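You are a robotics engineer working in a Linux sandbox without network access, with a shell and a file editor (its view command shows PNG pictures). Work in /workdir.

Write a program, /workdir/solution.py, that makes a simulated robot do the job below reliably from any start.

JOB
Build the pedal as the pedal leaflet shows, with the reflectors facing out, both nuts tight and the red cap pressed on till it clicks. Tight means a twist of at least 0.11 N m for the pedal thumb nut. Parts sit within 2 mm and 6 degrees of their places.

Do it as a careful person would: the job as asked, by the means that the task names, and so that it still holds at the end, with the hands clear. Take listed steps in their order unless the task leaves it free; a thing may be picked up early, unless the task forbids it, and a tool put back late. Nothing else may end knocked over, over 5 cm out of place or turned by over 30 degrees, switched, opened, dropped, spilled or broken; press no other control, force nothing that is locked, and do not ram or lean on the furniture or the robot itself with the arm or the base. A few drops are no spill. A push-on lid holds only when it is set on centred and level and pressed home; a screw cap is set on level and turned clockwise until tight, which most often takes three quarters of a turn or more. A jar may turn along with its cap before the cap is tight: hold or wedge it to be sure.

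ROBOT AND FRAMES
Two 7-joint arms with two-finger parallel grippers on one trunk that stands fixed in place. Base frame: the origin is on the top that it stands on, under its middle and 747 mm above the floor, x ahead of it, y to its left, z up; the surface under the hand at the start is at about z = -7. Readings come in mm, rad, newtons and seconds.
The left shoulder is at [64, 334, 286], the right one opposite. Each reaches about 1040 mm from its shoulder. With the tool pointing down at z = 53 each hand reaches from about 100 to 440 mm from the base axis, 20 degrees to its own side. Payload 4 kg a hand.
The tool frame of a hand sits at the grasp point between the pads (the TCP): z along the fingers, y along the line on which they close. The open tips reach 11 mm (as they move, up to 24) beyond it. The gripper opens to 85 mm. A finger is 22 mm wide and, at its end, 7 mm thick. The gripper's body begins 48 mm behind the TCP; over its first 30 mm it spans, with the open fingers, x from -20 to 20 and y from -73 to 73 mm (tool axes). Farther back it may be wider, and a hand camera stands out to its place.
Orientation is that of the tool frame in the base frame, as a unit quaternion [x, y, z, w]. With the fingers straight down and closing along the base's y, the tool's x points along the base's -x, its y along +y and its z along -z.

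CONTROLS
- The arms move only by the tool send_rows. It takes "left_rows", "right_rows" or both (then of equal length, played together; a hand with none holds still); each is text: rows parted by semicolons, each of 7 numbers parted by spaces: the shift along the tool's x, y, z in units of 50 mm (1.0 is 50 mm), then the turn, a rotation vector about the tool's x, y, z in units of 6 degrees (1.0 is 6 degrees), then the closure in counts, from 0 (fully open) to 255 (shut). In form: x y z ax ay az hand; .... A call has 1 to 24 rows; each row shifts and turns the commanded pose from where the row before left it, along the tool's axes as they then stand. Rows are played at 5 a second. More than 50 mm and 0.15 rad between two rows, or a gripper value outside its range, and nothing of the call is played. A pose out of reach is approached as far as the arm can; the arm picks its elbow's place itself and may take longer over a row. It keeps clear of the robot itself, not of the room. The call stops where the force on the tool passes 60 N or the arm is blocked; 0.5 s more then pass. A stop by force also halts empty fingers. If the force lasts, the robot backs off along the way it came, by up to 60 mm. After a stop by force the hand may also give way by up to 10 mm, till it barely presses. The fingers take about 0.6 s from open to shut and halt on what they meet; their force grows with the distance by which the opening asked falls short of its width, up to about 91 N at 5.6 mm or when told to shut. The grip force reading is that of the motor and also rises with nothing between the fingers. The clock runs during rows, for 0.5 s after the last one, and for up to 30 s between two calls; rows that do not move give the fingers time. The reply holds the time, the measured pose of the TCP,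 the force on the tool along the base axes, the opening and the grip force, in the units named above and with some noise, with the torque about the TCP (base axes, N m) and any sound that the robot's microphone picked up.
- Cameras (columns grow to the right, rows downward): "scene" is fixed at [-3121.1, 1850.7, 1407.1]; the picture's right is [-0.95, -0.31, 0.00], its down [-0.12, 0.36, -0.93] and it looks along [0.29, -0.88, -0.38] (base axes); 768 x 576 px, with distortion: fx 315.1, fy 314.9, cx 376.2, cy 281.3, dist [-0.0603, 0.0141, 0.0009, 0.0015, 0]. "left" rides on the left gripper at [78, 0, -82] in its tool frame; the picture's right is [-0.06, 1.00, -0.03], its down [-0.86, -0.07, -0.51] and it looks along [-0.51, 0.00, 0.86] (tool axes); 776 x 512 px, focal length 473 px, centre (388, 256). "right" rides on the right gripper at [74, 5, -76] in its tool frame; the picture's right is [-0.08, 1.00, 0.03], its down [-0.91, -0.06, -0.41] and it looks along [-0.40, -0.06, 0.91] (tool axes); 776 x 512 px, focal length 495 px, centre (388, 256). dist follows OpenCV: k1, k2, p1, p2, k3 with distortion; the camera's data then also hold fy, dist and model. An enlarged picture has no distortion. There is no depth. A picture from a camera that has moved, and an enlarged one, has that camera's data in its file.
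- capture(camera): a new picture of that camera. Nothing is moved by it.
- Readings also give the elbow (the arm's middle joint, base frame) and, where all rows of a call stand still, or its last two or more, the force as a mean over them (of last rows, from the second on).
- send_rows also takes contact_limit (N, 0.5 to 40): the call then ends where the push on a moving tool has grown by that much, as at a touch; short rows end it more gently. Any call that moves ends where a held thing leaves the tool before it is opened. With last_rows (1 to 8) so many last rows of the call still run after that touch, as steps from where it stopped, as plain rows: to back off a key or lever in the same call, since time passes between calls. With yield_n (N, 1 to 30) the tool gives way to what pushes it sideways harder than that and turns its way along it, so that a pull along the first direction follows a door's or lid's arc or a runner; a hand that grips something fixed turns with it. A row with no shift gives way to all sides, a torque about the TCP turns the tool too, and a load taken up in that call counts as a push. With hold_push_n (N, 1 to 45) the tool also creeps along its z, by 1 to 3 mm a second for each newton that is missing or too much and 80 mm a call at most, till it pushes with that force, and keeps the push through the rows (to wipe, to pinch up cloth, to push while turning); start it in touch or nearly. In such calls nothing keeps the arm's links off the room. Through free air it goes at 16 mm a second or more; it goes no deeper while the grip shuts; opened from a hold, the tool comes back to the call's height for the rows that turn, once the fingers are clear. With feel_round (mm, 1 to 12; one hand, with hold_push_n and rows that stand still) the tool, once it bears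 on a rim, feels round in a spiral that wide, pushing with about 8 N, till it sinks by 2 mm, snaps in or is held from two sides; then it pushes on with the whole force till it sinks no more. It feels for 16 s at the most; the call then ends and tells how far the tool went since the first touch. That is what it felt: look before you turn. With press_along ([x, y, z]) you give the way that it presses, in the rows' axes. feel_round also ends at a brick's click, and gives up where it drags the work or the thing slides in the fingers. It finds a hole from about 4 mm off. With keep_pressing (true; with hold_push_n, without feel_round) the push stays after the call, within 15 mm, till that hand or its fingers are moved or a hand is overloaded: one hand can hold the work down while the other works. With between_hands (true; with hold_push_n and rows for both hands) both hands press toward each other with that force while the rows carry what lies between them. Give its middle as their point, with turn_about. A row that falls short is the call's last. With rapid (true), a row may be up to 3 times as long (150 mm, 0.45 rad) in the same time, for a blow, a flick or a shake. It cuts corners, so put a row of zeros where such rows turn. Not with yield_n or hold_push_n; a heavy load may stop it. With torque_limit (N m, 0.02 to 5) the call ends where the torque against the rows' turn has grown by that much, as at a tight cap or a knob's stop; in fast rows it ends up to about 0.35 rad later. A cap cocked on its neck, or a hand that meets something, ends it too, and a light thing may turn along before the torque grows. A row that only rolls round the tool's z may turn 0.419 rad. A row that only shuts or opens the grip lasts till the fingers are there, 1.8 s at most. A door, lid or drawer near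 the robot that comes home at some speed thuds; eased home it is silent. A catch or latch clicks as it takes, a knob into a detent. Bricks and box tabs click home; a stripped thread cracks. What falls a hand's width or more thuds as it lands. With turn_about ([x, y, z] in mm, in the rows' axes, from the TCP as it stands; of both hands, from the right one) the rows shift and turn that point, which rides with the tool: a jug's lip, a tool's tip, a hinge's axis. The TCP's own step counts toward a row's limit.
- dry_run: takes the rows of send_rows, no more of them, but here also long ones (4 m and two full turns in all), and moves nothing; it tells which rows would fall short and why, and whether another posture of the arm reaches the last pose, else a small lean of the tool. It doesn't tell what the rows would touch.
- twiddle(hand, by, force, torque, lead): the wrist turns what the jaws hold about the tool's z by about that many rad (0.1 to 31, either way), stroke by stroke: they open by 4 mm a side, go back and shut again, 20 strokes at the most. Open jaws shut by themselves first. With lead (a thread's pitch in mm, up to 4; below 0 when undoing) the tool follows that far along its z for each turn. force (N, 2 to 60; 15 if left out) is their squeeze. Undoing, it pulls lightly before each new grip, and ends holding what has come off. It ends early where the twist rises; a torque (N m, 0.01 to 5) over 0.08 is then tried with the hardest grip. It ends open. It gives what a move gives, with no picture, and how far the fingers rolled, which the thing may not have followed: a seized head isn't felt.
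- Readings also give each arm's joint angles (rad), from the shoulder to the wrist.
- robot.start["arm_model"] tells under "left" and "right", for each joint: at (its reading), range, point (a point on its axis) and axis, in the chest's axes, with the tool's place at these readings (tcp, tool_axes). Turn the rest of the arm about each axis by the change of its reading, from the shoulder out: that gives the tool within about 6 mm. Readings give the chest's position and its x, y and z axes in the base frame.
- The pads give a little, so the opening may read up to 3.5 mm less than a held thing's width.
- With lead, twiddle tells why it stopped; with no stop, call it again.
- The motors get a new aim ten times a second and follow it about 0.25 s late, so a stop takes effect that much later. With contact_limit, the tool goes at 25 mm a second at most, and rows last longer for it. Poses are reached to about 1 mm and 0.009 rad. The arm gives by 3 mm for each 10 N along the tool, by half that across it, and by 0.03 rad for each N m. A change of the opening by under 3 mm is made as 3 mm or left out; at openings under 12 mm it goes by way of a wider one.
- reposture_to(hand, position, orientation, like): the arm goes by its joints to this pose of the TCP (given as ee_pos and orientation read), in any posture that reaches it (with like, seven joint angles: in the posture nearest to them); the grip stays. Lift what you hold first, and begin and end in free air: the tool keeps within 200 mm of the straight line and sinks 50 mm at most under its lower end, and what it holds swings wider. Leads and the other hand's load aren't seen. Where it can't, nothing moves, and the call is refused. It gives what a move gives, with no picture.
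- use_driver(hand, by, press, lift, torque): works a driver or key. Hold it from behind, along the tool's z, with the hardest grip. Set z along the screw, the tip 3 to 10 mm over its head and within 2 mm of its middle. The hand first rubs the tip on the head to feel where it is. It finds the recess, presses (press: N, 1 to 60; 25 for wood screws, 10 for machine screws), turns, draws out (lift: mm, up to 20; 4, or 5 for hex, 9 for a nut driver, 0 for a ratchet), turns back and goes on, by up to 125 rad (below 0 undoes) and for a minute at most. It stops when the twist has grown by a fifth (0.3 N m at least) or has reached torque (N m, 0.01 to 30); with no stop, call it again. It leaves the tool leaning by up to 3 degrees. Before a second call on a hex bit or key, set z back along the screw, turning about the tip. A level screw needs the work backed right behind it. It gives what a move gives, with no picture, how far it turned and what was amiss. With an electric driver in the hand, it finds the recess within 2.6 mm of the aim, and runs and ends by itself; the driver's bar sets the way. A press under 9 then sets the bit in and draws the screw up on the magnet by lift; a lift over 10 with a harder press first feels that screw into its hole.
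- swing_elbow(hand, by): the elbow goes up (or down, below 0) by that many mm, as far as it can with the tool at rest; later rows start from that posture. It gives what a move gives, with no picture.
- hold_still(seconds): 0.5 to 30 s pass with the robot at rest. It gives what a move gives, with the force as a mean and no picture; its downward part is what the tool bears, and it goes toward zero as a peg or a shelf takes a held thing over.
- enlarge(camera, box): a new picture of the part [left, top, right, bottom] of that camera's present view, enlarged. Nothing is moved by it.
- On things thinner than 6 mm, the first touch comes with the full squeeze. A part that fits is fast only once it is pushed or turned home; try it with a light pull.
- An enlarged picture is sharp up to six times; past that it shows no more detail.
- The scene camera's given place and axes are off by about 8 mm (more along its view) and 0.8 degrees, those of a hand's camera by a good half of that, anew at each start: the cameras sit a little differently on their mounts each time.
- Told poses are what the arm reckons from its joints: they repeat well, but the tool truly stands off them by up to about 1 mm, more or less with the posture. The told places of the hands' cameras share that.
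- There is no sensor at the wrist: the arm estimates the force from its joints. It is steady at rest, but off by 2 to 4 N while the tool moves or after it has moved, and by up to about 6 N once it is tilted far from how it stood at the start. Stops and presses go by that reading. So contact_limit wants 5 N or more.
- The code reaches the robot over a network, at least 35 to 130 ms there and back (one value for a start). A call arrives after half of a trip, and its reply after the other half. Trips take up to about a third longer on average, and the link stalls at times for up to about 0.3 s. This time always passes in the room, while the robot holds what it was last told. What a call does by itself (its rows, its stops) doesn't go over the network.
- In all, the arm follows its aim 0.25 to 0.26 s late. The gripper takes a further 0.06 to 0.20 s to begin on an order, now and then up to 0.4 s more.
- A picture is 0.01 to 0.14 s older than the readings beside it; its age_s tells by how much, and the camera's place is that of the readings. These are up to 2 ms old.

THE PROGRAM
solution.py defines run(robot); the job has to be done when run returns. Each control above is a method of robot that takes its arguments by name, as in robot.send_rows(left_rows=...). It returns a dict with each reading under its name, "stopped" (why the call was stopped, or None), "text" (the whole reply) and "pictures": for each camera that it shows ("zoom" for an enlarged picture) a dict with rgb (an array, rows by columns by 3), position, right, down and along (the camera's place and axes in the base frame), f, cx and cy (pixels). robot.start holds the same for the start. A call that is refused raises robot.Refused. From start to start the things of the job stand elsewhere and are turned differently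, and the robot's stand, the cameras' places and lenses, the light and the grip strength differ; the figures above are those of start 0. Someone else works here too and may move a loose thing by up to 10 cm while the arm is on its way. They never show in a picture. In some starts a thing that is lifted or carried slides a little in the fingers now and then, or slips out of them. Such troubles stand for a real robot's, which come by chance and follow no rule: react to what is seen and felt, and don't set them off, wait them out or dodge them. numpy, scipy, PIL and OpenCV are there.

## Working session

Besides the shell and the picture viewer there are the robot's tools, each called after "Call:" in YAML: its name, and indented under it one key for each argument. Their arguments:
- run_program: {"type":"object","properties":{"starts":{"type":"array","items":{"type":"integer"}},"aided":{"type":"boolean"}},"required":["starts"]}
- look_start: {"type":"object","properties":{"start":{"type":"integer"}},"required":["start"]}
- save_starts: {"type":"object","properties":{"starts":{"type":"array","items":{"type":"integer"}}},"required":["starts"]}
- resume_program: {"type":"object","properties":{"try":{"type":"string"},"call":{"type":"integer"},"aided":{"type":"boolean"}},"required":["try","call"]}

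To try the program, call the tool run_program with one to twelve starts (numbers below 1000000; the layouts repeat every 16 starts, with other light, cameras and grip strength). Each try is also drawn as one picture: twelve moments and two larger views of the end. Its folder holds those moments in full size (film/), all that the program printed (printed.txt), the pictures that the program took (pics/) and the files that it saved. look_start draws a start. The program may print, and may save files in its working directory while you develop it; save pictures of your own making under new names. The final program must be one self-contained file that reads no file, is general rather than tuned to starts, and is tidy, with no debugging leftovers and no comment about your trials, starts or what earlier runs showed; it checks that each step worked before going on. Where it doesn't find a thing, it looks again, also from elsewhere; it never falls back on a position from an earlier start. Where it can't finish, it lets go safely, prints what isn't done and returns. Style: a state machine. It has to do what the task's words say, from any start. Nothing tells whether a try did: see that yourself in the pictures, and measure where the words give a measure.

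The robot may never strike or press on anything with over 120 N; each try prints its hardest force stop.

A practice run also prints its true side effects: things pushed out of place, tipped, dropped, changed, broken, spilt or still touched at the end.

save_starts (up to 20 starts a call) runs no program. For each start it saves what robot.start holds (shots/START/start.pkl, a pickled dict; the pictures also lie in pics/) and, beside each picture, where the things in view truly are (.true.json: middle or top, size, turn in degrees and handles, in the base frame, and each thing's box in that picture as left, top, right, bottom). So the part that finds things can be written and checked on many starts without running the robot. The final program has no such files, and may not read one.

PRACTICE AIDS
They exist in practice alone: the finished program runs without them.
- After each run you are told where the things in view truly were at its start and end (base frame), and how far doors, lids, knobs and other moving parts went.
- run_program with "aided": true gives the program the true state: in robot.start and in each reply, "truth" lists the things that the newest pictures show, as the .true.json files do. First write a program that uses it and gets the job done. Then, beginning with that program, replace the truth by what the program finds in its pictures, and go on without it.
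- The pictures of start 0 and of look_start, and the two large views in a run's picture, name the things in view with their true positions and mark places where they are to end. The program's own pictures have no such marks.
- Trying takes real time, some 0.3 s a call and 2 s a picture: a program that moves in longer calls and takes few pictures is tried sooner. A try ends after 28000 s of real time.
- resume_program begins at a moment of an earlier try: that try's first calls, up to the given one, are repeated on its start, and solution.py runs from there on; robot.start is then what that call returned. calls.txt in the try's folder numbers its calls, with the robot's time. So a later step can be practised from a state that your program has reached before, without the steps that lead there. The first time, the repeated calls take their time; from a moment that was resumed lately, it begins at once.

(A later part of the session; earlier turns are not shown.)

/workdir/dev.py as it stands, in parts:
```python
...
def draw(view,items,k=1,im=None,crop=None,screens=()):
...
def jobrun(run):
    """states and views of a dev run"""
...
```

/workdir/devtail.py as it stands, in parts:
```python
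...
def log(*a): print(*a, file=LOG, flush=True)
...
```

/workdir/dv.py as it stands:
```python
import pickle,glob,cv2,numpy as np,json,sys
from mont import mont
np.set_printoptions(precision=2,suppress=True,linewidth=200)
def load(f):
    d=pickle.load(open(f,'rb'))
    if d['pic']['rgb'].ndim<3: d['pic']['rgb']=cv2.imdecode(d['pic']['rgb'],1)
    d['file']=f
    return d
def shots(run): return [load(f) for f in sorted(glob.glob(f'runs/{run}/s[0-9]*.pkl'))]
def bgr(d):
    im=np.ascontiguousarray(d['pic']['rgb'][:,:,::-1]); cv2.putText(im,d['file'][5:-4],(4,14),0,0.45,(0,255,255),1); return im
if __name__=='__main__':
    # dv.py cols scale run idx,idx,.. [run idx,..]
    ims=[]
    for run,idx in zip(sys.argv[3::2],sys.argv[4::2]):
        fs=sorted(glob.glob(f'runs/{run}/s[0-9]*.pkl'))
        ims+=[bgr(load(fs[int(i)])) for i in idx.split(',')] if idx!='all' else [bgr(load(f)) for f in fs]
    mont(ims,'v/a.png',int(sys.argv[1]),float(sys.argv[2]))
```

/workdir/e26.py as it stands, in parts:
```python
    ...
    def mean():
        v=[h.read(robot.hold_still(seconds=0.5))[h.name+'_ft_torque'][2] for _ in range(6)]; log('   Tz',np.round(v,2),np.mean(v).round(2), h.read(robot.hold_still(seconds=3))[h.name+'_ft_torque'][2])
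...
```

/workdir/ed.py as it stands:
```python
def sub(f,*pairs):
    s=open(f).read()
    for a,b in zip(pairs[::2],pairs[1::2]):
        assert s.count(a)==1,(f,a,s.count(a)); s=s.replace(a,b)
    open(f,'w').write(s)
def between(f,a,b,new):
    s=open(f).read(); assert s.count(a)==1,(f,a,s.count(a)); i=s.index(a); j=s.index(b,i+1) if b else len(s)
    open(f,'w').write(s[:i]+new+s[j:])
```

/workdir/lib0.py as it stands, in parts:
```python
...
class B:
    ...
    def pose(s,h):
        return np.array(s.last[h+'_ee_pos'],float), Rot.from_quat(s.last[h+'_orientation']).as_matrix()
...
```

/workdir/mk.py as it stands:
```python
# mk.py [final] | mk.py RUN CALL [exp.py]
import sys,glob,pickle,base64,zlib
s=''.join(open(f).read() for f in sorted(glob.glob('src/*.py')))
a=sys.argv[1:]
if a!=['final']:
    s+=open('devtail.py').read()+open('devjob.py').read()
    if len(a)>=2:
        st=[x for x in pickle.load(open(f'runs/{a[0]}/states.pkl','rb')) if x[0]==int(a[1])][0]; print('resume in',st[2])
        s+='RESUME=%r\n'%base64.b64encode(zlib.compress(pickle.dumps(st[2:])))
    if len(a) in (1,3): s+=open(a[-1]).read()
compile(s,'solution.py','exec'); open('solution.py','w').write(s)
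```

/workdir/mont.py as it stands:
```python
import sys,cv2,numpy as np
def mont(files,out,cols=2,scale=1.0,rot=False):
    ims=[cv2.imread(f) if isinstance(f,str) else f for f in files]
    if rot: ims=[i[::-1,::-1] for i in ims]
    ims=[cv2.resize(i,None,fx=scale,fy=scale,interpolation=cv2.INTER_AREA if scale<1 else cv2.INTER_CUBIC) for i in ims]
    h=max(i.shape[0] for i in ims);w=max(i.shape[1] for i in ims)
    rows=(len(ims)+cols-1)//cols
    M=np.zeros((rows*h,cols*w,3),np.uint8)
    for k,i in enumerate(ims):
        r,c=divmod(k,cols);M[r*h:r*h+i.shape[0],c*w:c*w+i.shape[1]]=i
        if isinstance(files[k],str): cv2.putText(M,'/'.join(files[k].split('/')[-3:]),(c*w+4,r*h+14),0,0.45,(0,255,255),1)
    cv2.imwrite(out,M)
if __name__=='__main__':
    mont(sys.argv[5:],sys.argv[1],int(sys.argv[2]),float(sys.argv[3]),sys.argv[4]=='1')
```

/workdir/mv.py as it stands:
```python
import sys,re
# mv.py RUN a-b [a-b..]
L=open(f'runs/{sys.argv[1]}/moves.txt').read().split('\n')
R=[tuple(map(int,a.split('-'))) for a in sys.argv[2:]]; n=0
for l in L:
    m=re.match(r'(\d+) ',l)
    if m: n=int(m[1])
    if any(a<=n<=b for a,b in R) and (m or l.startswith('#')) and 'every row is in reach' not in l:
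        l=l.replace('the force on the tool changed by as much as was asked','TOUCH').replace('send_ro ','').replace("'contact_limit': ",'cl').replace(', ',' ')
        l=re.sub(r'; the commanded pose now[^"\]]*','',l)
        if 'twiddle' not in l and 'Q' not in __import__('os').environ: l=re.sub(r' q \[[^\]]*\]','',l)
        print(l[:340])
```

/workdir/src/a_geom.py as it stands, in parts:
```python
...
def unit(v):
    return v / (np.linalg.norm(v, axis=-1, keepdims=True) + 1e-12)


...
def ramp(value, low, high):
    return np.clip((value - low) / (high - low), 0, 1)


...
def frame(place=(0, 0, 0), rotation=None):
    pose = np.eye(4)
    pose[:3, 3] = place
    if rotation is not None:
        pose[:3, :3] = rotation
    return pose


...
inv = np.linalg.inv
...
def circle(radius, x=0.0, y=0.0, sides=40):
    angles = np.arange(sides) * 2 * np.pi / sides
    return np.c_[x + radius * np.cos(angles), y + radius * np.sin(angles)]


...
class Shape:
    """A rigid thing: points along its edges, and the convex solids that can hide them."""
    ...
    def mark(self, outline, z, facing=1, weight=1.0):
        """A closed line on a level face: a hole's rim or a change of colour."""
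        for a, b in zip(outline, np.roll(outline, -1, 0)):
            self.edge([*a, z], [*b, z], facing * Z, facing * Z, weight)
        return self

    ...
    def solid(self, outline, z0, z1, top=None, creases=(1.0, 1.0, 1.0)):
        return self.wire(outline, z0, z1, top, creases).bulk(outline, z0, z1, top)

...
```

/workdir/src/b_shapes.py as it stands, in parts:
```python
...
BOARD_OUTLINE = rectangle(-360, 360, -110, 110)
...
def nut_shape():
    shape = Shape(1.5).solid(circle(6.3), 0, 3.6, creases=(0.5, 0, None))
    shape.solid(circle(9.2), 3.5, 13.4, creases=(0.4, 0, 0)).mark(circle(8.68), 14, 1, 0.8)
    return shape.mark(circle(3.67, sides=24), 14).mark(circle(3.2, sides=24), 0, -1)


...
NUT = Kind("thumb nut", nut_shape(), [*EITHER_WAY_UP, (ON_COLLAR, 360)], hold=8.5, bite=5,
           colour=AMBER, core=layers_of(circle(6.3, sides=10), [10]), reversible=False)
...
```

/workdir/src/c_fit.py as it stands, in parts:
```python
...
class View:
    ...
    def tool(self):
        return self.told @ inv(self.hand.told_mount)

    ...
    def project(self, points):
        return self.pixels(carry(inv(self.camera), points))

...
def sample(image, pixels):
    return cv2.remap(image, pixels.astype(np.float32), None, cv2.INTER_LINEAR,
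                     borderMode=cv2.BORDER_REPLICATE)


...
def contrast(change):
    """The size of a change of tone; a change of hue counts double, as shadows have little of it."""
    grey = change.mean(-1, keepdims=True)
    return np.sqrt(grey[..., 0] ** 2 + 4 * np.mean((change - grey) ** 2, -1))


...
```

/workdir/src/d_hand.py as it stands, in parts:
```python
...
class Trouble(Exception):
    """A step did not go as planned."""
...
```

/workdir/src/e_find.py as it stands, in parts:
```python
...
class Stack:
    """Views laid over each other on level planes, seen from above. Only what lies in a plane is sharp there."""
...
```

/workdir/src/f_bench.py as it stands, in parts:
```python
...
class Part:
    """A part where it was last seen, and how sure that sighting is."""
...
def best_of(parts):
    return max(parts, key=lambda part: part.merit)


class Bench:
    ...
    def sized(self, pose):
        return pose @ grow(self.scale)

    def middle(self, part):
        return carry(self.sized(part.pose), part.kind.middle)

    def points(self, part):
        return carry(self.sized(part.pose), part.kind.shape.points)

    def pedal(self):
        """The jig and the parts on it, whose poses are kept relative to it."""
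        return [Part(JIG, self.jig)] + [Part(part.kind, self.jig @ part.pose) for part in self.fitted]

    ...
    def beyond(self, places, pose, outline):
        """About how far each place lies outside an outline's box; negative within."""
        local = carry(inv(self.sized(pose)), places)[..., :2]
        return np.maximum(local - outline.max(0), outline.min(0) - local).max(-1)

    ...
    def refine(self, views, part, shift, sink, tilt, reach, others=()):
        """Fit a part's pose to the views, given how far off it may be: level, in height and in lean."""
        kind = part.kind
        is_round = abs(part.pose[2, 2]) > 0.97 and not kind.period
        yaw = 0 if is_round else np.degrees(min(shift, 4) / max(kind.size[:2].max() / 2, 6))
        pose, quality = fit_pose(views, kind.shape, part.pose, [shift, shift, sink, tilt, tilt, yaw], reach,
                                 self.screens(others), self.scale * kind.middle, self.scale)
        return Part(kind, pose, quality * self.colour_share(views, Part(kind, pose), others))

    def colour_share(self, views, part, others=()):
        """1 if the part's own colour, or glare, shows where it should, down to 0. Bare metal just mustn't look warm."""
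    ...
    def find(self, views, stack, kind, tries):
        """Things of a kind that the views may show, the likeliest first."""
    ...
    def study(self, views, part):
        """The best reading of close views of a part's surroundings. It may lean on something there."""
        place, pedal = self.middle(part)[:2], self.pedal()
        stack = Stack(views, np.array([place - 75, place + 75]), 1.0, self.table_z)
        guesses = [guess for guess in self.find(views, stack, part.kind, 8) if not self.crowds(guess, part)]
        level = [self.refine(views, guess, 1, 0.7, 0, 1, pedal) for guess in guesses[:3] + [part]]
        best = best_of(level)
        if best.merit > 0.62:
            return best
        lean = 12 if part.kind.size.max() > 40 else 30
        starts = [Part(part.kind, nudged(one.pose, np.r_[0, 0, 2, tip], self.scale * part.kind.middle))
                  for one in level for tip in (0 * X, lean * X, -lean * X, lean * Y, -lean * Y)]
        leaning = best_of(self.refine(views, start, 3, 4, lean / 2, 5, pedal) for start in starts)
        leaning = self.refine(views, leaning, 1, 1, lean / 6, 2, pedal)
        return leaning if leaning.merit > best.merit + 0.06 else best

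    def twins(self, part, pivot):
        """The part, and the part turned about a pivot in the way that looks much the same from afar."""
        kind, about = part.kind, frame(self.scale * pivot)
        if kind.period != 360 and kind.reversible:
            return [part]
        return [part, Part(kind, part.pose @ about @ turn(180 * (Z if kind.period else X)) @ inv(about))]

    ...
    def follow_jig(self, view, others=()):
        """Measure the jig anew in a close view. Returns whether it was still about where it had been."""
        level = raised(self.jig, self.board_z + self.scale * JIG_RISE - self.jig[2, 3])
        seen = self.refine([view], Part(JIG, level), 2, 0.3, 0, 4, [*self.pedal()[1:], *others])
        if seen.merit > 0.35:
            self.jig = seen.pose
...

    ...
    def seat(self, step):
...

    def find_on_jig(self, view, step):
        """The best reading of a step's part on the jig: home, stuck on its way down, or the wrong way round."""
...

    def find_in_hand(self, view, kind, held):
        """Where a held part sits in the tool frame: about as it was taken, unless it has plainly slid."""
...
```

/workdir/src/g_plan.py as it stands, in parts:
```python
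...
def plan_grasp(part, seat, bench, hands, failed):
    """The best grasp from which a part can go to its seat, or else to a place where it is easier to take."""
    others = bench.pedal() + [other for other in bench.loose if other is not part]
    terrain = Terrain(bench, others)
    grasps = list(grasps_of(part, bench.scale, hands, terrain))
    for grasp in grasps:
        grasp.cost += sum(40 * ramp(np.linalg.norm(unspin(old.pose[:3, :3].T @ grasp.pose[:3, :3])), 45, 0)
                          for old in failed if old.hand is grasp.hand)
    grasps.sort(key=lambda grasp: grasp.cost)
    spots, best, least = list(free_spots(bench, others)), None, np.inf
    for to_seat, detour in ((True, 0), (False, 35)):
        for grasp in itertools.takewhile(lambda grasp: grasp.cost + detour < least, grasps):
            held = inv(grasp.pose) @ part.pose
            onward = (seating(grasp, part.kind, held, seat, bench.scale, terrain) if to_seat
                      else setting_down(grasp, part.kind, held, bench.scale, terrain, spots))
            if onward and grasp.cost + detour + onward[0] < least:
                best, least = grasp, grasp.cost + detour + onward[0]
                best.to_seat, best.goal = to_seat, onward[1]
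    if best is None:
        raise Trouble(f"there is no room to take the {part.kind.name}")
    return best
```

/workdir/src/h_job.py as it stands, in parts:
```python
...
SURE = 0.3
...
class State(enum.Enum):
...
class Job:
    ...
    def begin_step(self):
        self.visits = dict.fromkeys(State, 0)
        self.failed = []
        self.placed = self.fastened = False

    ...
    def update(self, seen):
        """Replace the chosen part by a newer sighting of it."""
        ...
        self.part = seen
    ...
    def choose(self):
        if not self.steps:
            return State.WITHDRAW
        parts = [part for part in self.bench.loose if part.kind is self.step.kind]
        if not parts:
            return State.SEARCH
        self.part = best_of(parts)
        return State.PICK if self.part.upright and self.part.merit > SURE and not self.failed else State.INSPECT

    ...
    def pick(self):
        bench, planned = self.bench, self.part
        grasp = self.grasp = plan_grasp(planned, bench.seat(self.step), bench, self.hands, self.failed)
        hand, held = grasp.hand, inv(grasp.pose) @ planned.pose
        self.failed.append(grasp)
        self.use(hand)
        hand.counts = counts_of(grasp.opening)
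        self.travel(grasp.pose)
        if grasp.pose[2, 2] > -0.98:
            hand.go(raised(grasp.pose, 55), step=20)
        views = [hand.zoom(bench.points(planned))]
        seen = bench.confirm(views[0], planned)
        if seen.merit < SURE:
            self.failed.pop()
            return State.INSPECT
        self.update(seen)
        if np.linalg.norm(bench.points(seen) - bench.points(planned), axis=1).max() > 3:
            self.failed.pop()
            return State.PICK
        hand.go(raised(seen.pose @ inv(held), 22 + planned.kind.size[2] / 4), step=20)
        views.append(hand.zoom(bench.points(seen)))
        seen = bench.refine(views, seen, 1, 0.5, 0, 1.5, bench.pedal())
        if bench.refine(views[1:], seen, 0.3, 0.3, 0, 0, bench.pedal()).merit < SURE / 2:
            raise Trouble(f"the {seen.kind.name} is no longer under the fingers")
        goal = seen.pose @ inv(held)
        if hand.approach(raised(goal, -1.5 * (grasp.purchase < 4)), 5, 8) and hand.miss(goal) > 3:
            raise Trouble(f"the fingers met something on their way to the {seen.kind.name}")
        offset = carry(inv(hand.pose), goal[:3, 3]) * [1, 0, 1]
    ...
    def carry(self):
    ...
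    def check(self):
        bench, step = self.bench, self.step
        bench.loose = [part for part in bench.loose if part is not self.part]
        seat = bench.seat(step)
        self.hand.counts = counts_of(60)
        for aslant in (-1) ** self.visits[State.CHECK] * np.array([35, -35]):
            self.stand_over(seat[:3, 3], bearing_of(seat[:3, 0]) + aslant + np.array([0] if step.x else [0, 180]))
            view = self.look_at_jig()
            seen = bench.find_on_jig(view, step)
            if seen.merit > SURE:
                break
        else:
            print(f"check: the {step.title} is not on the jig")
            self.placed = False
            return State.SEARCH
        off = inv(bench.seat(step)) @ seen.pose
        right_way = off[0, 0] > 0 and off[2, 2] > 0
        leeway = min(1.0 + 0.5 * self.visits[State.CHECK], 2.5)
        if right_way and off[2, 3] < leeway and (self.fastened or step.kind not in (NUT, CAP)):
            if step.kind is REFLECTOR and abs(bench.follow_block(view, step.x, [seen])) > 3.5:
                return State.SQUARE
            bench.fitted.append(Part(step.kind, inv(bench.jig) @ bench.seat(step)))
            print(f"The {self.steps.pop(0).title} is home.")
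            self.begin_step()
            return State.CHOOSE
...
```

View /workdir/v/a.png

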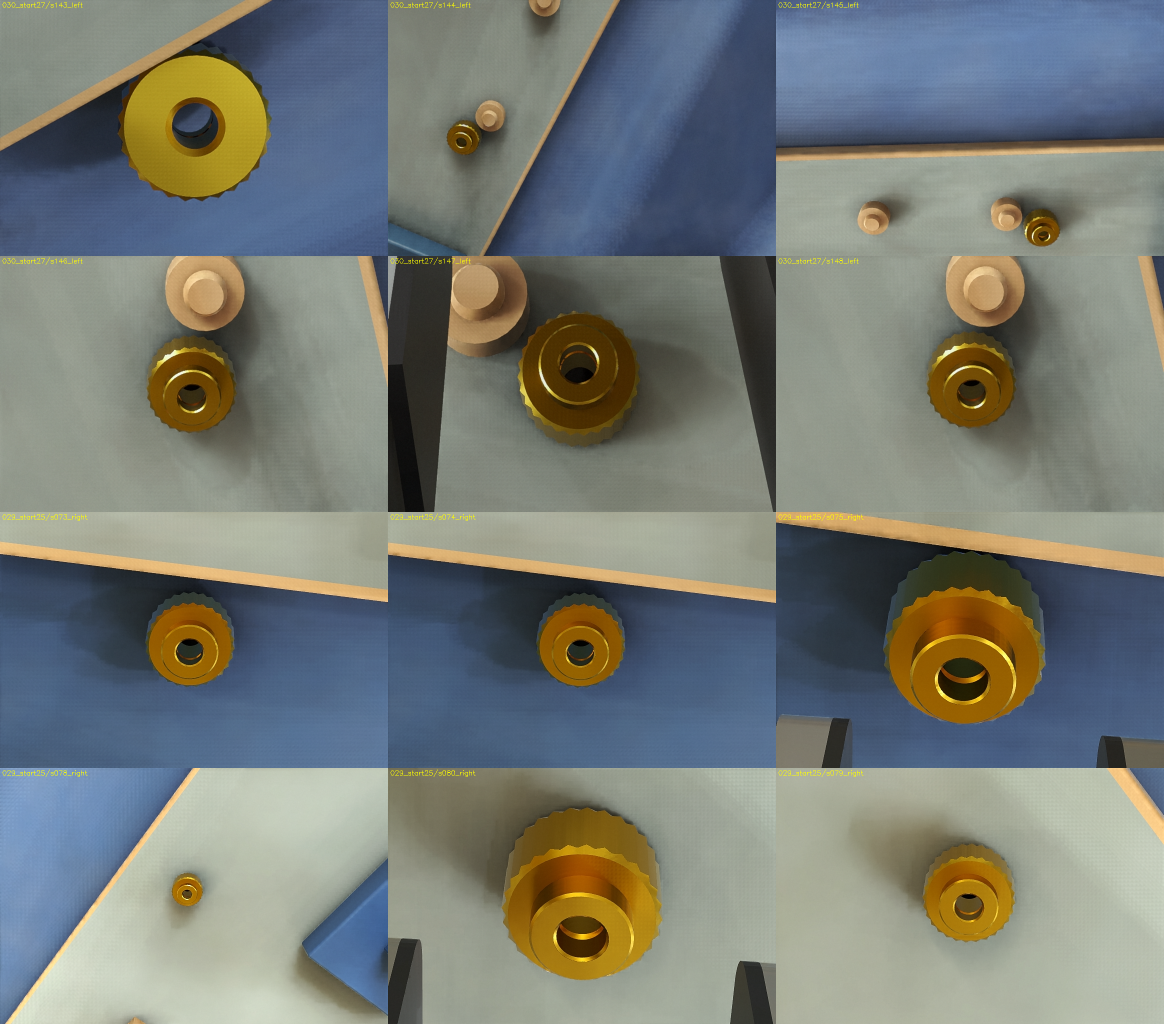

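```bash
cd /workdir && cat > t9.py <<'E'
from dev import *
ims=[]
for run,pics in (('030_start27',(146,147)),('029_start25',(73,75,79,80))):
    S,at,view=jobrun(run)
    for p in pics:
        j=at(p); v=view(p,j); b=j.bench; c=b.middle(j.part)
        z=b.board_z if b.beyond(c,b.board,BOARD_OUTLINE)<0 else b.table_z
        out=[]
        for dz in (0,-3):
            up=Part(NUT,frame([c[0],c[1],z+dz]))
            for t in b.twins(up,NUT.centre):
                s=b.refine([v],t,2,.3,0,3.5,b.pedal()); out.append('%s dz%d m%.2f z%.1f'%('up' if s.upright else 'over',dz,s.merit,b.points(s)[:,2].min()-z))
                if dz==0 and not s.upright: ims.append(draw(v,[(NUT.shape,b.sized(s.pose))],2,crop=400))
        print(run,p,out)
mont(ims,'v/a.png',3)
E
python3 t9.py
```

```text
030_start27 146 ['up dz0 m0.51 z-0.0', 'over dz0 m0.54 z-0.0', 'up dz-3 m0.50 z-3.0', 'over dz-3 m0.58 z-3.0']
030_start27 147 ['up dz0 m0.58 z-0.1', 'over dz0 m0.52 z-0.0', 'up dz-3 m0.58 z-3.0', 'over dz-3 m0.53 z-3.0']
029_start25 73 ['up dz0 m0.44 z-0.0', 'over dz0 m0.62 z-0.0', 'up dz-3 m0.44 z-3.0', 'over dz-3 m0.63 z-3.0']
029_start25 75 ['up dz0 m0.53 z-0.2', 'over dz0 m0.50 z-0.1', 'up dz-3 m0.57 z-3.0', 'over dz-3 m0.55 z-3.0']
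029_start25 79 ['up dz0 m0.52 z-0.0', 'over dz0 m0.56 z-0.0', 'up dz-3 m0.51 z-3.0', 'over dz-3 m0.64 z-3.0']
029_start25 80 ['up dz0 m0.57 z-0.2', 'over dz0 m0.56 z-0.1', 'up dz-3 m0.59 z-3.0', 'over dz-3 m0.62 z-3.0']
```

View /workdir/v/a.png

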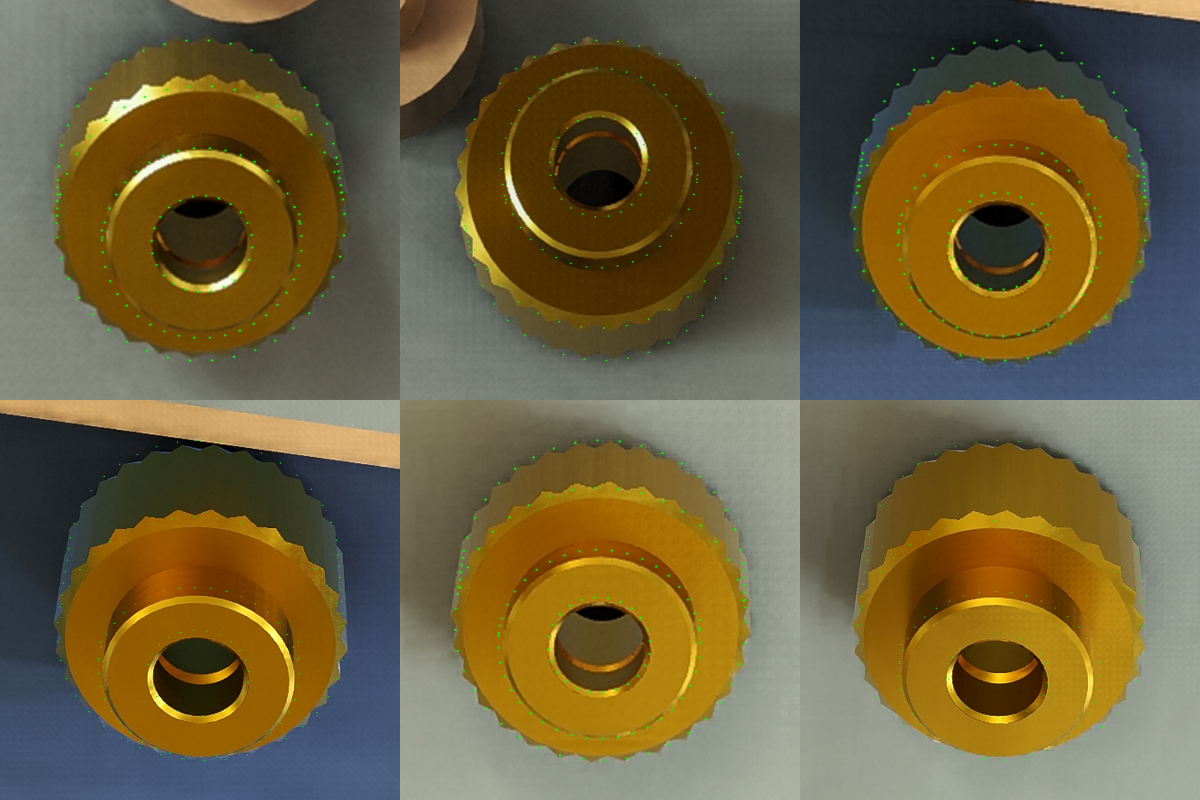

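```bash
cd /workdir && cat > t10.py <<'E'
from dev import *
from scipy.optimize import minimize
def ring(v,c,r,s):
    a=circle(1,sides=120); P=lambda rr:v.project(np.c_[c[:2]+s*rr*a,np.full(120,c[2])])
    p=P(r); n=unit(P(r+.1)-p); d=contrast(sample(v.tone,(p+n)[None])-sample(v.tone,(p-n)[None]))[0]
    return np.mean(d/(d+.1))
ims=[]
for run,pics in (('030_start27',(146,147)),('029_start25',(75,80))):
    S,at,view=jobrun(run)
    for p in pics:
        j=at(p); v=view(p,j); b=j.bench; c=b.middle(j.part); s=b.scale
        z=b.board_z if b.beyond(c,b.board,BOARD_OUTLINE)<0 else b.table_z
        t=b.refine([v],b.twins(Part(NUT,frame([c[0],c[1],z])),NUT.centre)[1],2,.3,0,3.5); c=t.pose[:3,3].copy(); c[2]=z+14*s
        rs=np.arange(2,10,.04); best=(0,)
        for dx in np.arange(-1,1,.08):
            for dy in np.arange(-1,1,.08):
                cc=c+[dx,dy,0]; q=max(ring(v,cc,r,s) for r in np.arange(2.6,3.4,.1))+max(ring(v,cc,r,s) for r in np.arange(5.3,6.1,.1))
                if q>best[0]: best=(q,cc)
        cc=best[1]; zs=np.arange(-1,6,.1)
        M=np.array([[ring(v,cc-[0,0,s*zz],r,s) for r in rs] for zz in zs])
        pk=np.argwhere((M==cv2.dilate(M,np.ones((7,5))))&(M>.4))
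        print(run,p,s,[(round(rs[k],2),round(zs[i],1),round(float(M[i,k]),2)) for i,k in pk])
E
python3 t10.py | sed 's/np.float64//g'
```

```text
030_start27 146 0.9456267847589317 [((2.44), (-1.0), 0.57), ((5.8), (-0.9), 0.65), ((3.08), (-0.6), 0.78), ((5.64), (-0.1), 0.68), ((6.08), (0.1), 0.68), ((2.84), (0.3), 0.79), ((5.88), (0.9), 0.64), ((6.32), (2.1), 0.47), ((2.44), (2.2), 0.67), ((6.04), (3.6), 0.4), ((8.72), (3.6), 0.75), ((4.52), (3.7), 0.45), ((4.8), (4.5), 0.48), ((4.2), (4.6), 0.5), ((9.2), (5.1), 0.74), ((4.52), (5.4), 0.53), ((8.2), (5.7), 0.4), ((3.68), (5.9), 0.45), ((5.32), (5.9), 0.43)]
030_start27 147 0.9456267847589317 [((3.04), (-1.0), 0.66), ((3.16), (-0.5), 0.68), ((5.64), (-0.5), 0.71), ((2.8), (-0.2), 0.8), ((6.0), (-0.1), 0.74), ((5.88), (0.6), 0.66), ((6.16), (1.6), 0.54), ((2.6), (2.0), 0.69), ((8.64), (3.5), 0.71), ((9.2), (4.3), 0.62), ((9.12), (5.2), 0.59)]
029_start25 75 0.9523545027506424 [((3.16), (-0.3), 0.78), ((5.64), (-0.3), 0.79), ((6.04), (-0.0), 0.8), ((2.84), (0.1), 0.84), ((2.48), (0.9), 0.45), ((2.36), (1.0), 0.45), ((2.0), (2.0), 0.53), ((4.48), (2.5), 0.43), ((2.16), (3.3), 0.4), ((8.64), (3.7), 0.74), ((3.12), (3.9), 0.46), ((3.32), (4.3), 0.49), ((2.8), (4.4), 0.46), ((9.2), (4.6), 0.71), ((3.0), (4.8), 0.51)]
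029_start25 80 0.9523545027506424 [((3.16), (-0.4), 0.73), ((5.68), (-0.4), 0.64), ((6.0), (-0.1), 0.72), ((2.88), (-0.0), 0.77), ((2.0), (2.0), 0.48), ((4.52), (2.2), 0.4), ((2.44), (2.6), 0.43), ((2.56), (2.8), 0.43), ((3.0), (3.5), 0.47), ((8.68), (3.5), 0.71), ((2.68), (4.1), 0.45), ((3.28), (4.1), 0.47), ((9.24), (4.4), 0.63), ((2.92), (4.5), 0.47)]
```

```bash
cd /workdir && cat > t11.py <<'E'
from dev import *
import re
def err(b,p,v):
    c=carry(b.sized(p.pose),p.kind.centre); T=[t for t in v.d['truth'] or [] if t['name']=='pedal thumb nut']
    return (c-min(T,key=lambda t:np.linalg.norm(t['centre']-c))['centre']) if T else np.full(3,np.nan)
R={}
for run in ('025_start0','025_start12','025_start4','026_start7','029_start18','029_start21','029_start22','029_start26'):
    S,at,view=jobrun(run)
    for l in open(f'runs/{run}/log.txt'):
        m=re.match(r'    (confirm|find_in_hand|find_on_jig) #(\d+) .*thumb nut',l)
        if not m: continue
        p=int(m[2]); j=at(p); v=view(p,j); b=j.bench
        if m[1]=='confirm':
            ss=[b.refine([v],t,2,.3,0,3.5,b.pedal()) for t in b.twins(j.part,NUT.centre)]; s=ss[0]; o=ss[1].merit
        elif m[1]=='find_in_hand':
            s=b.find_in_hand(v,NUT,j.held); s.pose=v.tool@s.pose; o=0
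        else:
            b.follow_jig(v); s=b.find_on_jig(v,j.step); o=(inv(b.seat(j.step))@s.pose)[2,3]
        R.setdefault(m[1],[]).append([s.merit,o,*err(b,s,v)])
for k,a in R.items():
    a=np.array(a); print(k,len(a),'\n mean',np.nanmean(a,0),'\n sd',np.nanstd(a,0),'\n min',np.nanmin(a,0),'\n max',np.nanmax(a,0), 'margin',(a[:,0]-a[:,1]).min().round(2))
E
python3 t11.py; cp src/b_shapes.py /tmp/b_old.py
python3 - <<'E'
from ed import *
between('src/b_shapes.py','def nut_shape','\n\n\ndef cap_shape','''def nut_shape():
    shape = Shape(1.5).solid(circle(6.03), 0.35, 4.6, creases=(1, 0, None))
    shape.solid(circle(9.2), 4.6, 13.4, creases=(0.2, 0, 0))
    shape.mark(circle(8.68), 14, 1, 0.8).mark(circle(3.67, sides=24), 14)
    return shape.mark(circle(8.68), 4, -1, 0.8).mark(circle(5.65), 0, -1).mark(circle(3.15, sides=24), 0, -1)''')
E
python3 t11.py; python3 t9.py
```

```text
confirm 17 
 mean [ 0.65  0.37 -0.25 -0.06 -0.06] 
 sd [0.04 0.02 0.37 0.6  0.8 ] 
 min [ 0.56  0.33 -0.72 -0.9  -1.67] 
 max [0.7  0.41 0.82 1.55 1.47] margin 0.2
find_in_hand 17 
 mean [ 0.68  0.   -3.83 -4.57  1.97] 
 sd [ 0.17  0.   15.51 17.7   7.56] 
 min [  0.04   0.   -65.86 -75.36  -0.77] 
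 max [ 0.8   0.    1.34  0.71 32.12] margin 0.04
find_on_jig 17 
 mean [ 0.62  0.55  0.33  6.2  -0.13] 
 sd [ 0.2   3.19  1.   17.32  0.5 ] 
 min [ 0.07 -0.52 -0.95 -0.7  -1.12] 
 max [ 0.75 13.29  2.77 53.88  0.65] margin -13.21
confirm 17 
 mean [ 0.68  0.3  -0.24 -0.06 -0.06] 
 sd [0.06 0.03 0.37 0.6  0.81] 
 min [ 0.54  0.22 -0.7  -0.91 -1.66] 
 max [0.81 0.34 0.85 1.57 1.54] margin 0.32
find_in_hand 17 
 mean [ 0.76  0.   -3.84 -4.65  1.97] 
 sd [ 0.19  0.   15.51 17.76  7.57] 
 min [  0.04   0.   -65.87 -75.66  -0.79] 
 max [ 0.89  0.    1.26  0.62 32.16] margin 0.04
find_on_jig 17 
 mean [ 0.67  0.57  0.33  6.2  -0.12] 
 sd [ 0.22  3.21  0.99 17.31  0.5 ] 
 min [ 0.07 -0.5  -0.94 -0.63 -1.1 ] 
 max [ 0.82 13.41  2.74 53.87  0.67] margin -13.31
030_start27 146 ['up dz0 m0.55 z-0.0', 'over dz0 m0.76 z0.0', 'up dz-3 m0.53 z-3.0', 'over dz-3 m0.75 z-2.9']
030_start27 147 ['up dz0 m0.60 z-0.1', 'over dz0 m0.80 z0.0', 'up dz-3 m0.59 z-3.0', 'over dz-3 m0.79 z-2.9']
029_start25 73 ['up dz0 m0.45 z-0.0', 'over dz0 m0.69 z0.0', 'up dz-3 m0.43 z-3.0', 'over dz-3 m0.66 z-3.0']
029_start25 75 ['up dz0 m0.57 z-0.1', 'over dz0 m0.84 z0.0', 'up dz-3 m0.64 z-3.0', 'over dz-3 m0.83 z-2.8']
029_start25 79 ['up dz0 m0.52 z-0.0', 'over dz0 m0.72 z0.0', 'up dz-3 m0.54 z-3.0', 'over dz-3 m0.71 z-3.0']
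029_start25 80 ['up dz0 m0.62 z-0.2', 'over dz0 m0.81 z0.0', 'up dz-3 m0.64 z-3.0', 'over dz-3 m0.81 z-2.8']
```

```bash
cd /workdir && python3 - <<'E'
from ed import *
sub('src/h_job.py','''        if seen.merit < SURE:
            self.failed.pop()
            return State.INSPECT
        self.update(seen)
        if np.linalg.norm(bench.points(seen) - bench.points(planned), axis=1).max() > 3:
            self.failed.pop()
            return State.PICK
''','''        if seen.merit > SURE:
            self.update(seen)
        if self.part is planned or np.linalg.norm(bench.points(seen) - bench.points(planned), axis=1).max() > 3:
            self.surprises += 1
            if self.surprises % 3:
                self.failed.pop()
            return State.PICK if self.part is seen and self.surprises % 3 else State.INSPECT
''','''        self.failed = []
''','''        self.failed, self.surprises = [], 0
''')
E
python3 - <<'E'
from dev import *
S,at,view=jobrun('030_start27'); j=at(144); b=j.bench
s=b.study([view(144,j),view(145,j)],j.part); print(s.merit,s.pose,b.board_z)
E
python3 lg.py 030_start29 | cut -c1-200 | head -50
```

```text
0.7874400965644813 [[  1.    -0.     0.   200.9 ]
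 [  0.     1.     0.   -69.1 ]
 [ -0.    -0.     1.    -0.76]
 [  0.     0.     0.     1.  ]] 1.8863513583327842
== 030_start29
lower bearing t0: SURVE@0 PICK@57
       >> TEST DROP
       >> pick: the bearing slipped out as it was lifted
   RECOV@73 INSPE@74
       study #23 0.5s bearing m0.82 [ 221.31 -200.37 7.01] yaw0.0 tilt[ 0. -0.] | err[-0.7 -1.4 2.1] yaw83 tilt0
   PICK@81
       confirm #24 0.0s bearing m0.89 [ 221.2 -200.15 7.02] yaw0.0 tilt[ 0. -0.] | err[-0.8 -1.1 2.2] yaw83 tilt0 moved[-0.1 0.2 0. ]
   CARRY@89 INSER@92 CHECK@97
barrel t168: PICK@100
       >> TEST DROP
       >> pick: the barrel slipped out as it was lifted
   RECOV@114 INSPE@115
       study #31 1.3s barrel m0.60 [ 195.68 -498.44 4.97] yaw145.3 tilt[32.2 47.3] | err[-2. -0.9 -1.7] yaw-34 tilt90
   PICK@127
       plan left [ 230.42 -447.33 17.87] head-124 pitch45 w24.0 open36 cost16 STAGE
       >> pick: the left arm can't follow the planned way
   RECOV@133 INSPE@134
       study #33 0.3s barrel m0.67 [ 197.21 -497.27 4.75] yaw146.4 tilt[31.7 47.7] | err[-0.7 0.5 -0.2] yaw-34 tilt90
   PICK@142
       plan right [ 207.21 -477.94 21.8 ] head-124 pitch54 w24.0 open36 cost56 seat
   CARRY@152
       find_in_hand #36 0.0s barrel m0.53 d[ 0.38 -3.13 -0.16] r[ 0.14 -0.73 0.01] | err[-0.2 -0.5 -0.4] yaw129 tilt180 sz-0.003
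   INSER@156 PRESS@165 CHECK@172
upper bearing t300: PICK@175
       >> TEST DROP
       >> pick: the bearing slipped out as it was lifted
   RECOV@191 INSPE@192
       study #41 0.5s bearing m0.90 [ 131.24 -237.05 -5.38] yaw-0.0 tilt[-0. -0.] | err[ 0.2 -0.1 0.8] yaw113 tilt180
   PICK@199 CARRY@207 INSER@210 PRESS@215 CHECK@222
first tread block t377: PICK@225
       >> TEST DROP
       >> pick: the tread block slipped out as it was lifted
   RECOV@237 INSPE@238
       study #49 1.1s tread block m0.83 [295.65 210.97 7.26] yaw-178.1 tilt[ 0. -0.] | err[-0.4 -0.1 2.1] yaw-178 tilt0
   PICK@245
       confirm #50 0.1s tread block m0.73 [296.17 210.92 7.21] yaw-178.0 tilt[ 0. -0.] | err[ 0.1 -0.2 2.1] yaw-178 tilt0 moved[ 0.5 -0.1 -0. ]
   CARRY@255
       find_in_hand #52 0.0s tread block m0.51 d[0.39 0.1 0.57] r[-0.13 -0.09 -0.03] | err[0.1 0.7 2. ] yaw-88 tilt0 sz-0.020
   INSER@258 CHECK@263
second tread block t443: PICK@266
       plan left [139.67 -80.91 59.76] head-156 pitch-0 w25.3 open37 cost6 STAGE
       confirm #54 0.1s tread block m0.00 [139.81 -82.41 -6.1 ] yaw103.1 tilt[ 0. -0.] | err[44.3 7.6 21.8] yaw103 tilt90 moved[-0.7 0.4 -0. ]
   INSPE@274
       study #56 2.8s tread block m0.49 [ 64.85 -97.06 4.6 ] yaw103.2 tilt[55.8 13.1] | err[-0.6 -0. 1.6] yaw103 tilt90
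   PICK@281
       plan left [115.12 -83.2 18.42] head-167 pitch0 w25.3 open37 cost15 STAGE
       >> TEST DROP
       >> pick: the tread block slipped out as it was lifted
   RECOV@292 INSPE@293
```

```bash
cd /workdir && cat tr.py; python3 tr.py 030_start29 "tread" 0-56 | cut -c1-160 | tail -32; python3 mv.py 030_start29 175-274 | cut -c1-150 | head -90
```

```text
# tr.py RUN regex [a-b]: truth of things near the jig over the pictures
import sys,glob,pickle,re,numpy as np
a,b=map(int,sys.argv[3].split('-')) if len(sys.argv)>3 else (0,999); last=None
for f in sorted(glob.glob(f'runs/{sys.argv[1]}/s[0-9]*.pkl'))[a:b+1]:
    T=pickle.load(open(f,'rb'))['truth'] or []
    s=[(t['name'].split()[-1],[int(v) for v in t['centre']],int(t['yaw']),int(t['tilt']),t['size']) for t in T if re.search(sys.argv[2],t['name']) and t['centre'][2]>40]
    if s and s!=last: print(f.split('/')[-1][1:4],*s); last=s
052 ('block', [214, -62, 168], -88, 0, [26.0, 19.0, 62.0])
053 ('block', [214, -61, 76], -88, 0, [26.0, 19.0, 62.0])
175 enlarge pic 37
# CHOOSE
# PICK
177 t308 r 19 75  [142.9 -634.2 331.3] F [-0.2 0.4 -0.6] g 60.1 0.0 
178 t312 repostu r 1   [141.6 -634.3 330.4] F [-0.8 0.2 -0.5] g 60.1 0.1 
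180 t318 l 24 164  [238.3 -138.8 184.0] F [0.4 -0.7 -0.7] g 29.9 0.0 
181 t320 l 5 164  [201.1 -254.9 162.8] F [-0.2 -0.1 -1.9] g 29.9 0.1 
182 enlarge pic 38
183 t322 l 7 164  [201.8 -254.4 61.2] F [0.2 -1.1 0.8] g 29.9 0.1 
184 enlarge pic 39
185 t324 l 5 164 {cl8} [202.2 -254.8 37.4] F [-1.1 -1.3 0.4] g 29.9 0.0 
186 t325 l 1 212  [202.2 -254.9 37.8] F [-1.6 -0.5 1.1] g 17.2 17.1 
187 t326 l 4 212  [202.8 -255.0 83.4] F [-1.1 -1.2 -2.0] g 17.2 17.4 
188 t327 l 3 212  [202.9 -254.8 82.9] F [0.6 1.7 0.0] g 17.2 16.8 
189 t328 l 1 170  [202.9 -254.7 82.9] F [0.4 1.8 0.1] g 28.3 0.0 
190 t330 l 3 170  [203.3 -255.3 83.5] F [-0.4 -0.4 -0.5] g 28.3 0.0 
191 t332 l 7 170  [203.0 -255.2 163.7] F [0.1 -1.8 -0.3] g 28.3 0.2 
# RECOVER
192 t332 l 1 140  [203.0 -255.3 163.6] F [0.0 -1.8 -0.3] g 38.5 0.0 
# CHOOSE
# INSPECT
193 t334 l 1 0  [203.0 -255.3 163.6] F [0.0 -1.8 -0.3] g 85.3 0.1 
195 t335 l 4 0  [203.0 -255.2 162.5] F [-0.6 -1.3 -1.5] g 85.3 0.1 
196 enlarge pic 40
198 t340 l 18 0  [202.6 -254.8 164.3] F [-1.0 -1.9 -1.6] g 85.3 0.1 
199 enlarge pic 41
# PICK
201 t344 l 8 164  [134.9 -236.6 164.3] F [0.9 -0.6 0.2] g 30.7 0.0 
202 enlarge pic 42
203 t346 l 8 164  [134.3 -237.1 43.6] F [-0.8 -1.5 -1.7] g 30.7 0.0 
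204 enlarge pic 43
205 t348 l 5 164 {cl8} [133.7 -237.0 18.7] F [0.0 -1.4 -0.6] g 30.7 0.0 
206 t349 l 1 212  [133.7 -237.6 19.5] F [-0.1 -0.7 2.7] g 17.2 17.5 
207 t352 l 11 212  [134.4 -237.1 164.4] F [1.0 -1.3 -1.4] g 17.2 17.4 
# CARRY
209 t355 l 13 212  [212.8 -34.6 164.7] F [1.1 0.6 -0.9] g 17.2 17.2 
210 enlarge pic 44
# INSERT
211 t357 l 3 212  [212.4 -33.9 148.1] F [0.3 -0.8 -0.4] g 17.2 17.3 
212 t360 l 11 212 {cl7} [212.4 -34.2 136.8] F [2.1 -0.4 0.4] g 17.2 17.4 
213 t360 l 2 212 {cl10} [212.5 -34.4 132.6] F [1.1 1.4 2.3] g 17.2 17.8 
214 t362 l 1 176  [212.4 -34.4 131.5] F [-0.7 0.1 0.7] g 26.5 0.1 
215 t363 l 4 176  [212.5 -34.8 164.3] F [-0.3 -1.1 -1.0] g 26.5 0.0 
# PRESS
217 t364 l 4 176  [212.1 -32.0 163.0] F [-0.6 -1.0 -0.3] g 26.5 0.1 
218 t366 l 1 216  [212.2 -32.0 162.9] F [-0.7 -0.9 -0.3] g 13.5 0.1 
219 t368 l 9 216 {cl7} [212.3 -32.1 136.6] F [0.1 -0.9 0.5] g 13.5 0.5 ["stopped in row 9 (left hand): TOUCH"]
220 t372 l 15 216 {'hold_push_n': 45 'press_along': [0.001443784876053468 -0.0013837938147216065 0.9999980002979556]} [211.4 -34.2 131.3] F [-3.5 6.7 
221 t373 l 2 216  [211.8 -33.6 133.0] F [1.4 -2.4 -1.1] g 11.7 4.6 ['stopped in row 2 (left hand): the held thing left the tool; the commanded pose is
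222 t374 l 4 216  [211.5 -33.2 163.5] F [0.7 -1.3 -3.1] g 13.5 0.1 
# CHECK
224 t377 l 7 75  [212.5 -31.8 163.1] F [-0.7 -2.4 -1.0] g 60.3 0.1 
225 enlarge pic 45
# CHOOSE
# PICK
227 t381 l 10 161  [140.7 -83.3 163.5] F [1.7 -0.8 0.4] g 31.2 0.0 
228 enlarge pic 46
229 t382 l 5 161  [140.4 -82.2 97.6] F [-0.3 0.3 -0.2] g 31.2 0.0 
230 enlarge pic 47
231 t385 l 8 161 {cl8} [139.9 -82.7 59.9] F [1.1 -2.8 1.9] g 31.2 0.1 
232 t386 l 1 209  [140.1 -82.8 60.2] F [1.2 -2.9 2.1] g 18.5 16.4 
233 t388 l 4 209  [140.3 -82.8 105.2] F [0.2 -0.3 -1.8] g 18.5 17.2 
234 t389 l 3 209  [140.3 -82.8 105.1] F [0.4 -0.6 -0.3] g 18.5 16.8 
235 t390 l 1 167  [140.3 -82.8 105.2] F [0.4 -0.7 0.0] g 29.1 0.0 
236 t391 l 3 167  [140.3 -83.0 104.8] F [-0.5 -0.1 1.1] g 29.1 0.1 
237 t394 l 8 167  [140.7 -82.5 205.9] F [0.8 -1.9 -0.1] g 29.1 0.1 
# RECOVER
238 t395 l 1 138  [140.6 -82.6 205.9] F [0.8 -1.9 -0.1] g 39.3 0.0 
# CHOOSE
# INSPECT
239 t396 l 1 0  [140.6 -82.6 205.9] F [0.9 -1.9 -0.1] g 85.3 0.0 
241 t399 l 11 0  [295.1 210.3 162.4] F [0.2 -1.0 -0.6] g 85.3 0.0 
242 enlarge pic 48
244 t403 l 18 0  [295.3 210.6 163.2] F [0.4 -1.5 0.2] g 85.3 0.2 
245 enlarge pic 49
# PICK
247 t409 l 15 0  [140.1 633.6 330.5] F [0.8 -2.4 0.0] g 85.3 0.1 
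249 t415 r 24 161  [296.1 210.6 162.2] F [0.1 -1.4 -0.8] g 32.0 0.0 
250 enlarge pic 50
251 t417 r 4 161  [295.8 210.8 111.7] F [0.1 0.0 -0.6] g 32.0 0.1 
252 enlarge pic 51
253 t419 r 8 161 {cl8} [296.1 210.7 73.4] F [-0.4 0.8 -0.5] g 32.0 0.2 
254 t420 r 1 209  [296.5 211.0 74.0] F [0.4 0.6 -1.9] g 18.5 18.2 
255 t423 r 10 209  [295.9 211.0 206.1] F [-0.3 -0.7 -1.5] g 18.5 18.4 
# CARRY
257 t426 r 14 209  [213.9 -59.5 206.0] F [-0.6 -1.2 -1.0] g 18.5 18.5 
258 enlarge pic 52
# INSERT
259 t428 r 3 209  [213.0 -60.0 192.7] F [0.2 -1.3 -0.4] g 18.5 18.3 
260 t431 r 12 209 {cl7} [213.7 -59.7 182.3] F [-0.8 2.6 -0.6] g 18.5 17.7 
```

```bash
cd /workdir && python3 - <<'E'
from ed import *
sub('src/f_bench.py','''        return Part(kind, pose, quality * self.colour_share(views, Part(kind, pose), others))
''','''        seen = Part(kind, pose)
        seen.merit = quality * self.colour_share(views, seen, others) * (1 - 0.4 * ramp(self.sunk(seen), 0.8, 4))
        return seen

    def sunk(self, part):
        """How deep a sighting would have the part lie within the board or the table."""
        points = self.points(part)
        on_board = self.beyond(points, self.board, BOARD_OUTLINE) < -5
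        return np.max(np.where(on_board, self.board_z, self.table_z) - points[:, 2])
''')
sub('src/h_job.py','''        self.part = best_of(parts)
''','''        if self.part not in parts:
            self.part = best_of(parts)
''','''        grasp = self.grasp = plan_grasp(planned, bench.seat(self.step), bench, self.hands, self.failed)
''','''        grasp = self.grasp = plan_grasp(planned, bench.seat(self.step), bench, self.hands, self.failed)
        if grasp is None:
            planned.merit, self.part = SURE / 2, None
            raise Trouble(f"there is no room to take the {planned.kind.name}")
''')
sub('src/g_plan.py','''    if best is None:
        raise Trouble(f"there is no room to take the {part.kind.name}")
    return best''','''    return best''','''or else to a place where it is easier to take."""''','''else to a place where it is easier to take; or None."""''')
E
python3 - <<'E'
from dev import *
S,at,view=jobrun('030_start27'); j=at(144); b=j.bench
s=b.study([view(144,j),view(145,j)],j.part); print(s.merit,s.pose,b.board_z)
V=[view(144,j),view(145,j)]
place=b.middle(j.part)[:2]; stack = Stack(V, np.array([place - 75, place + 75]), 1.0, b.table_z)
print(place)
for g in b.find(V,stack,NUT,8): print(round(g.merit,2),b.middle(g),g.pose[2,2].round(2),b.sunk(g))
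E
```

```text
0.763248039547777 [[  1.     0.    -0.   201.13]
 [  0.    -1.    -0.   -68.87]
 [ -0.     0.    -1.    15.63]
 [  0.     0.     0.     1.  ]] 1.8863513583327842
[ 146.66 -100.21]
0.72 [201.18 -68.84   8.91] -1.0 -0.40872298443601185
0.55 [200.6  -69.61   7.24] 1.0 1.261228871957124
0.37 [200.64 -69.42   9.9 ] 0.63 0.3440250600197574
0.33 [200.95 -68.5   10.24] -0.0 0.3452277172180631
0.11 [189.48 -70.73  10.54] 0.63 -0.2946589211160813
0.05 [186.26 -71.27  10.62] 0.0 -0.0349523191317056
```

```bash
cd /workdir && python3 mk.py
```

```text
(no output)
```

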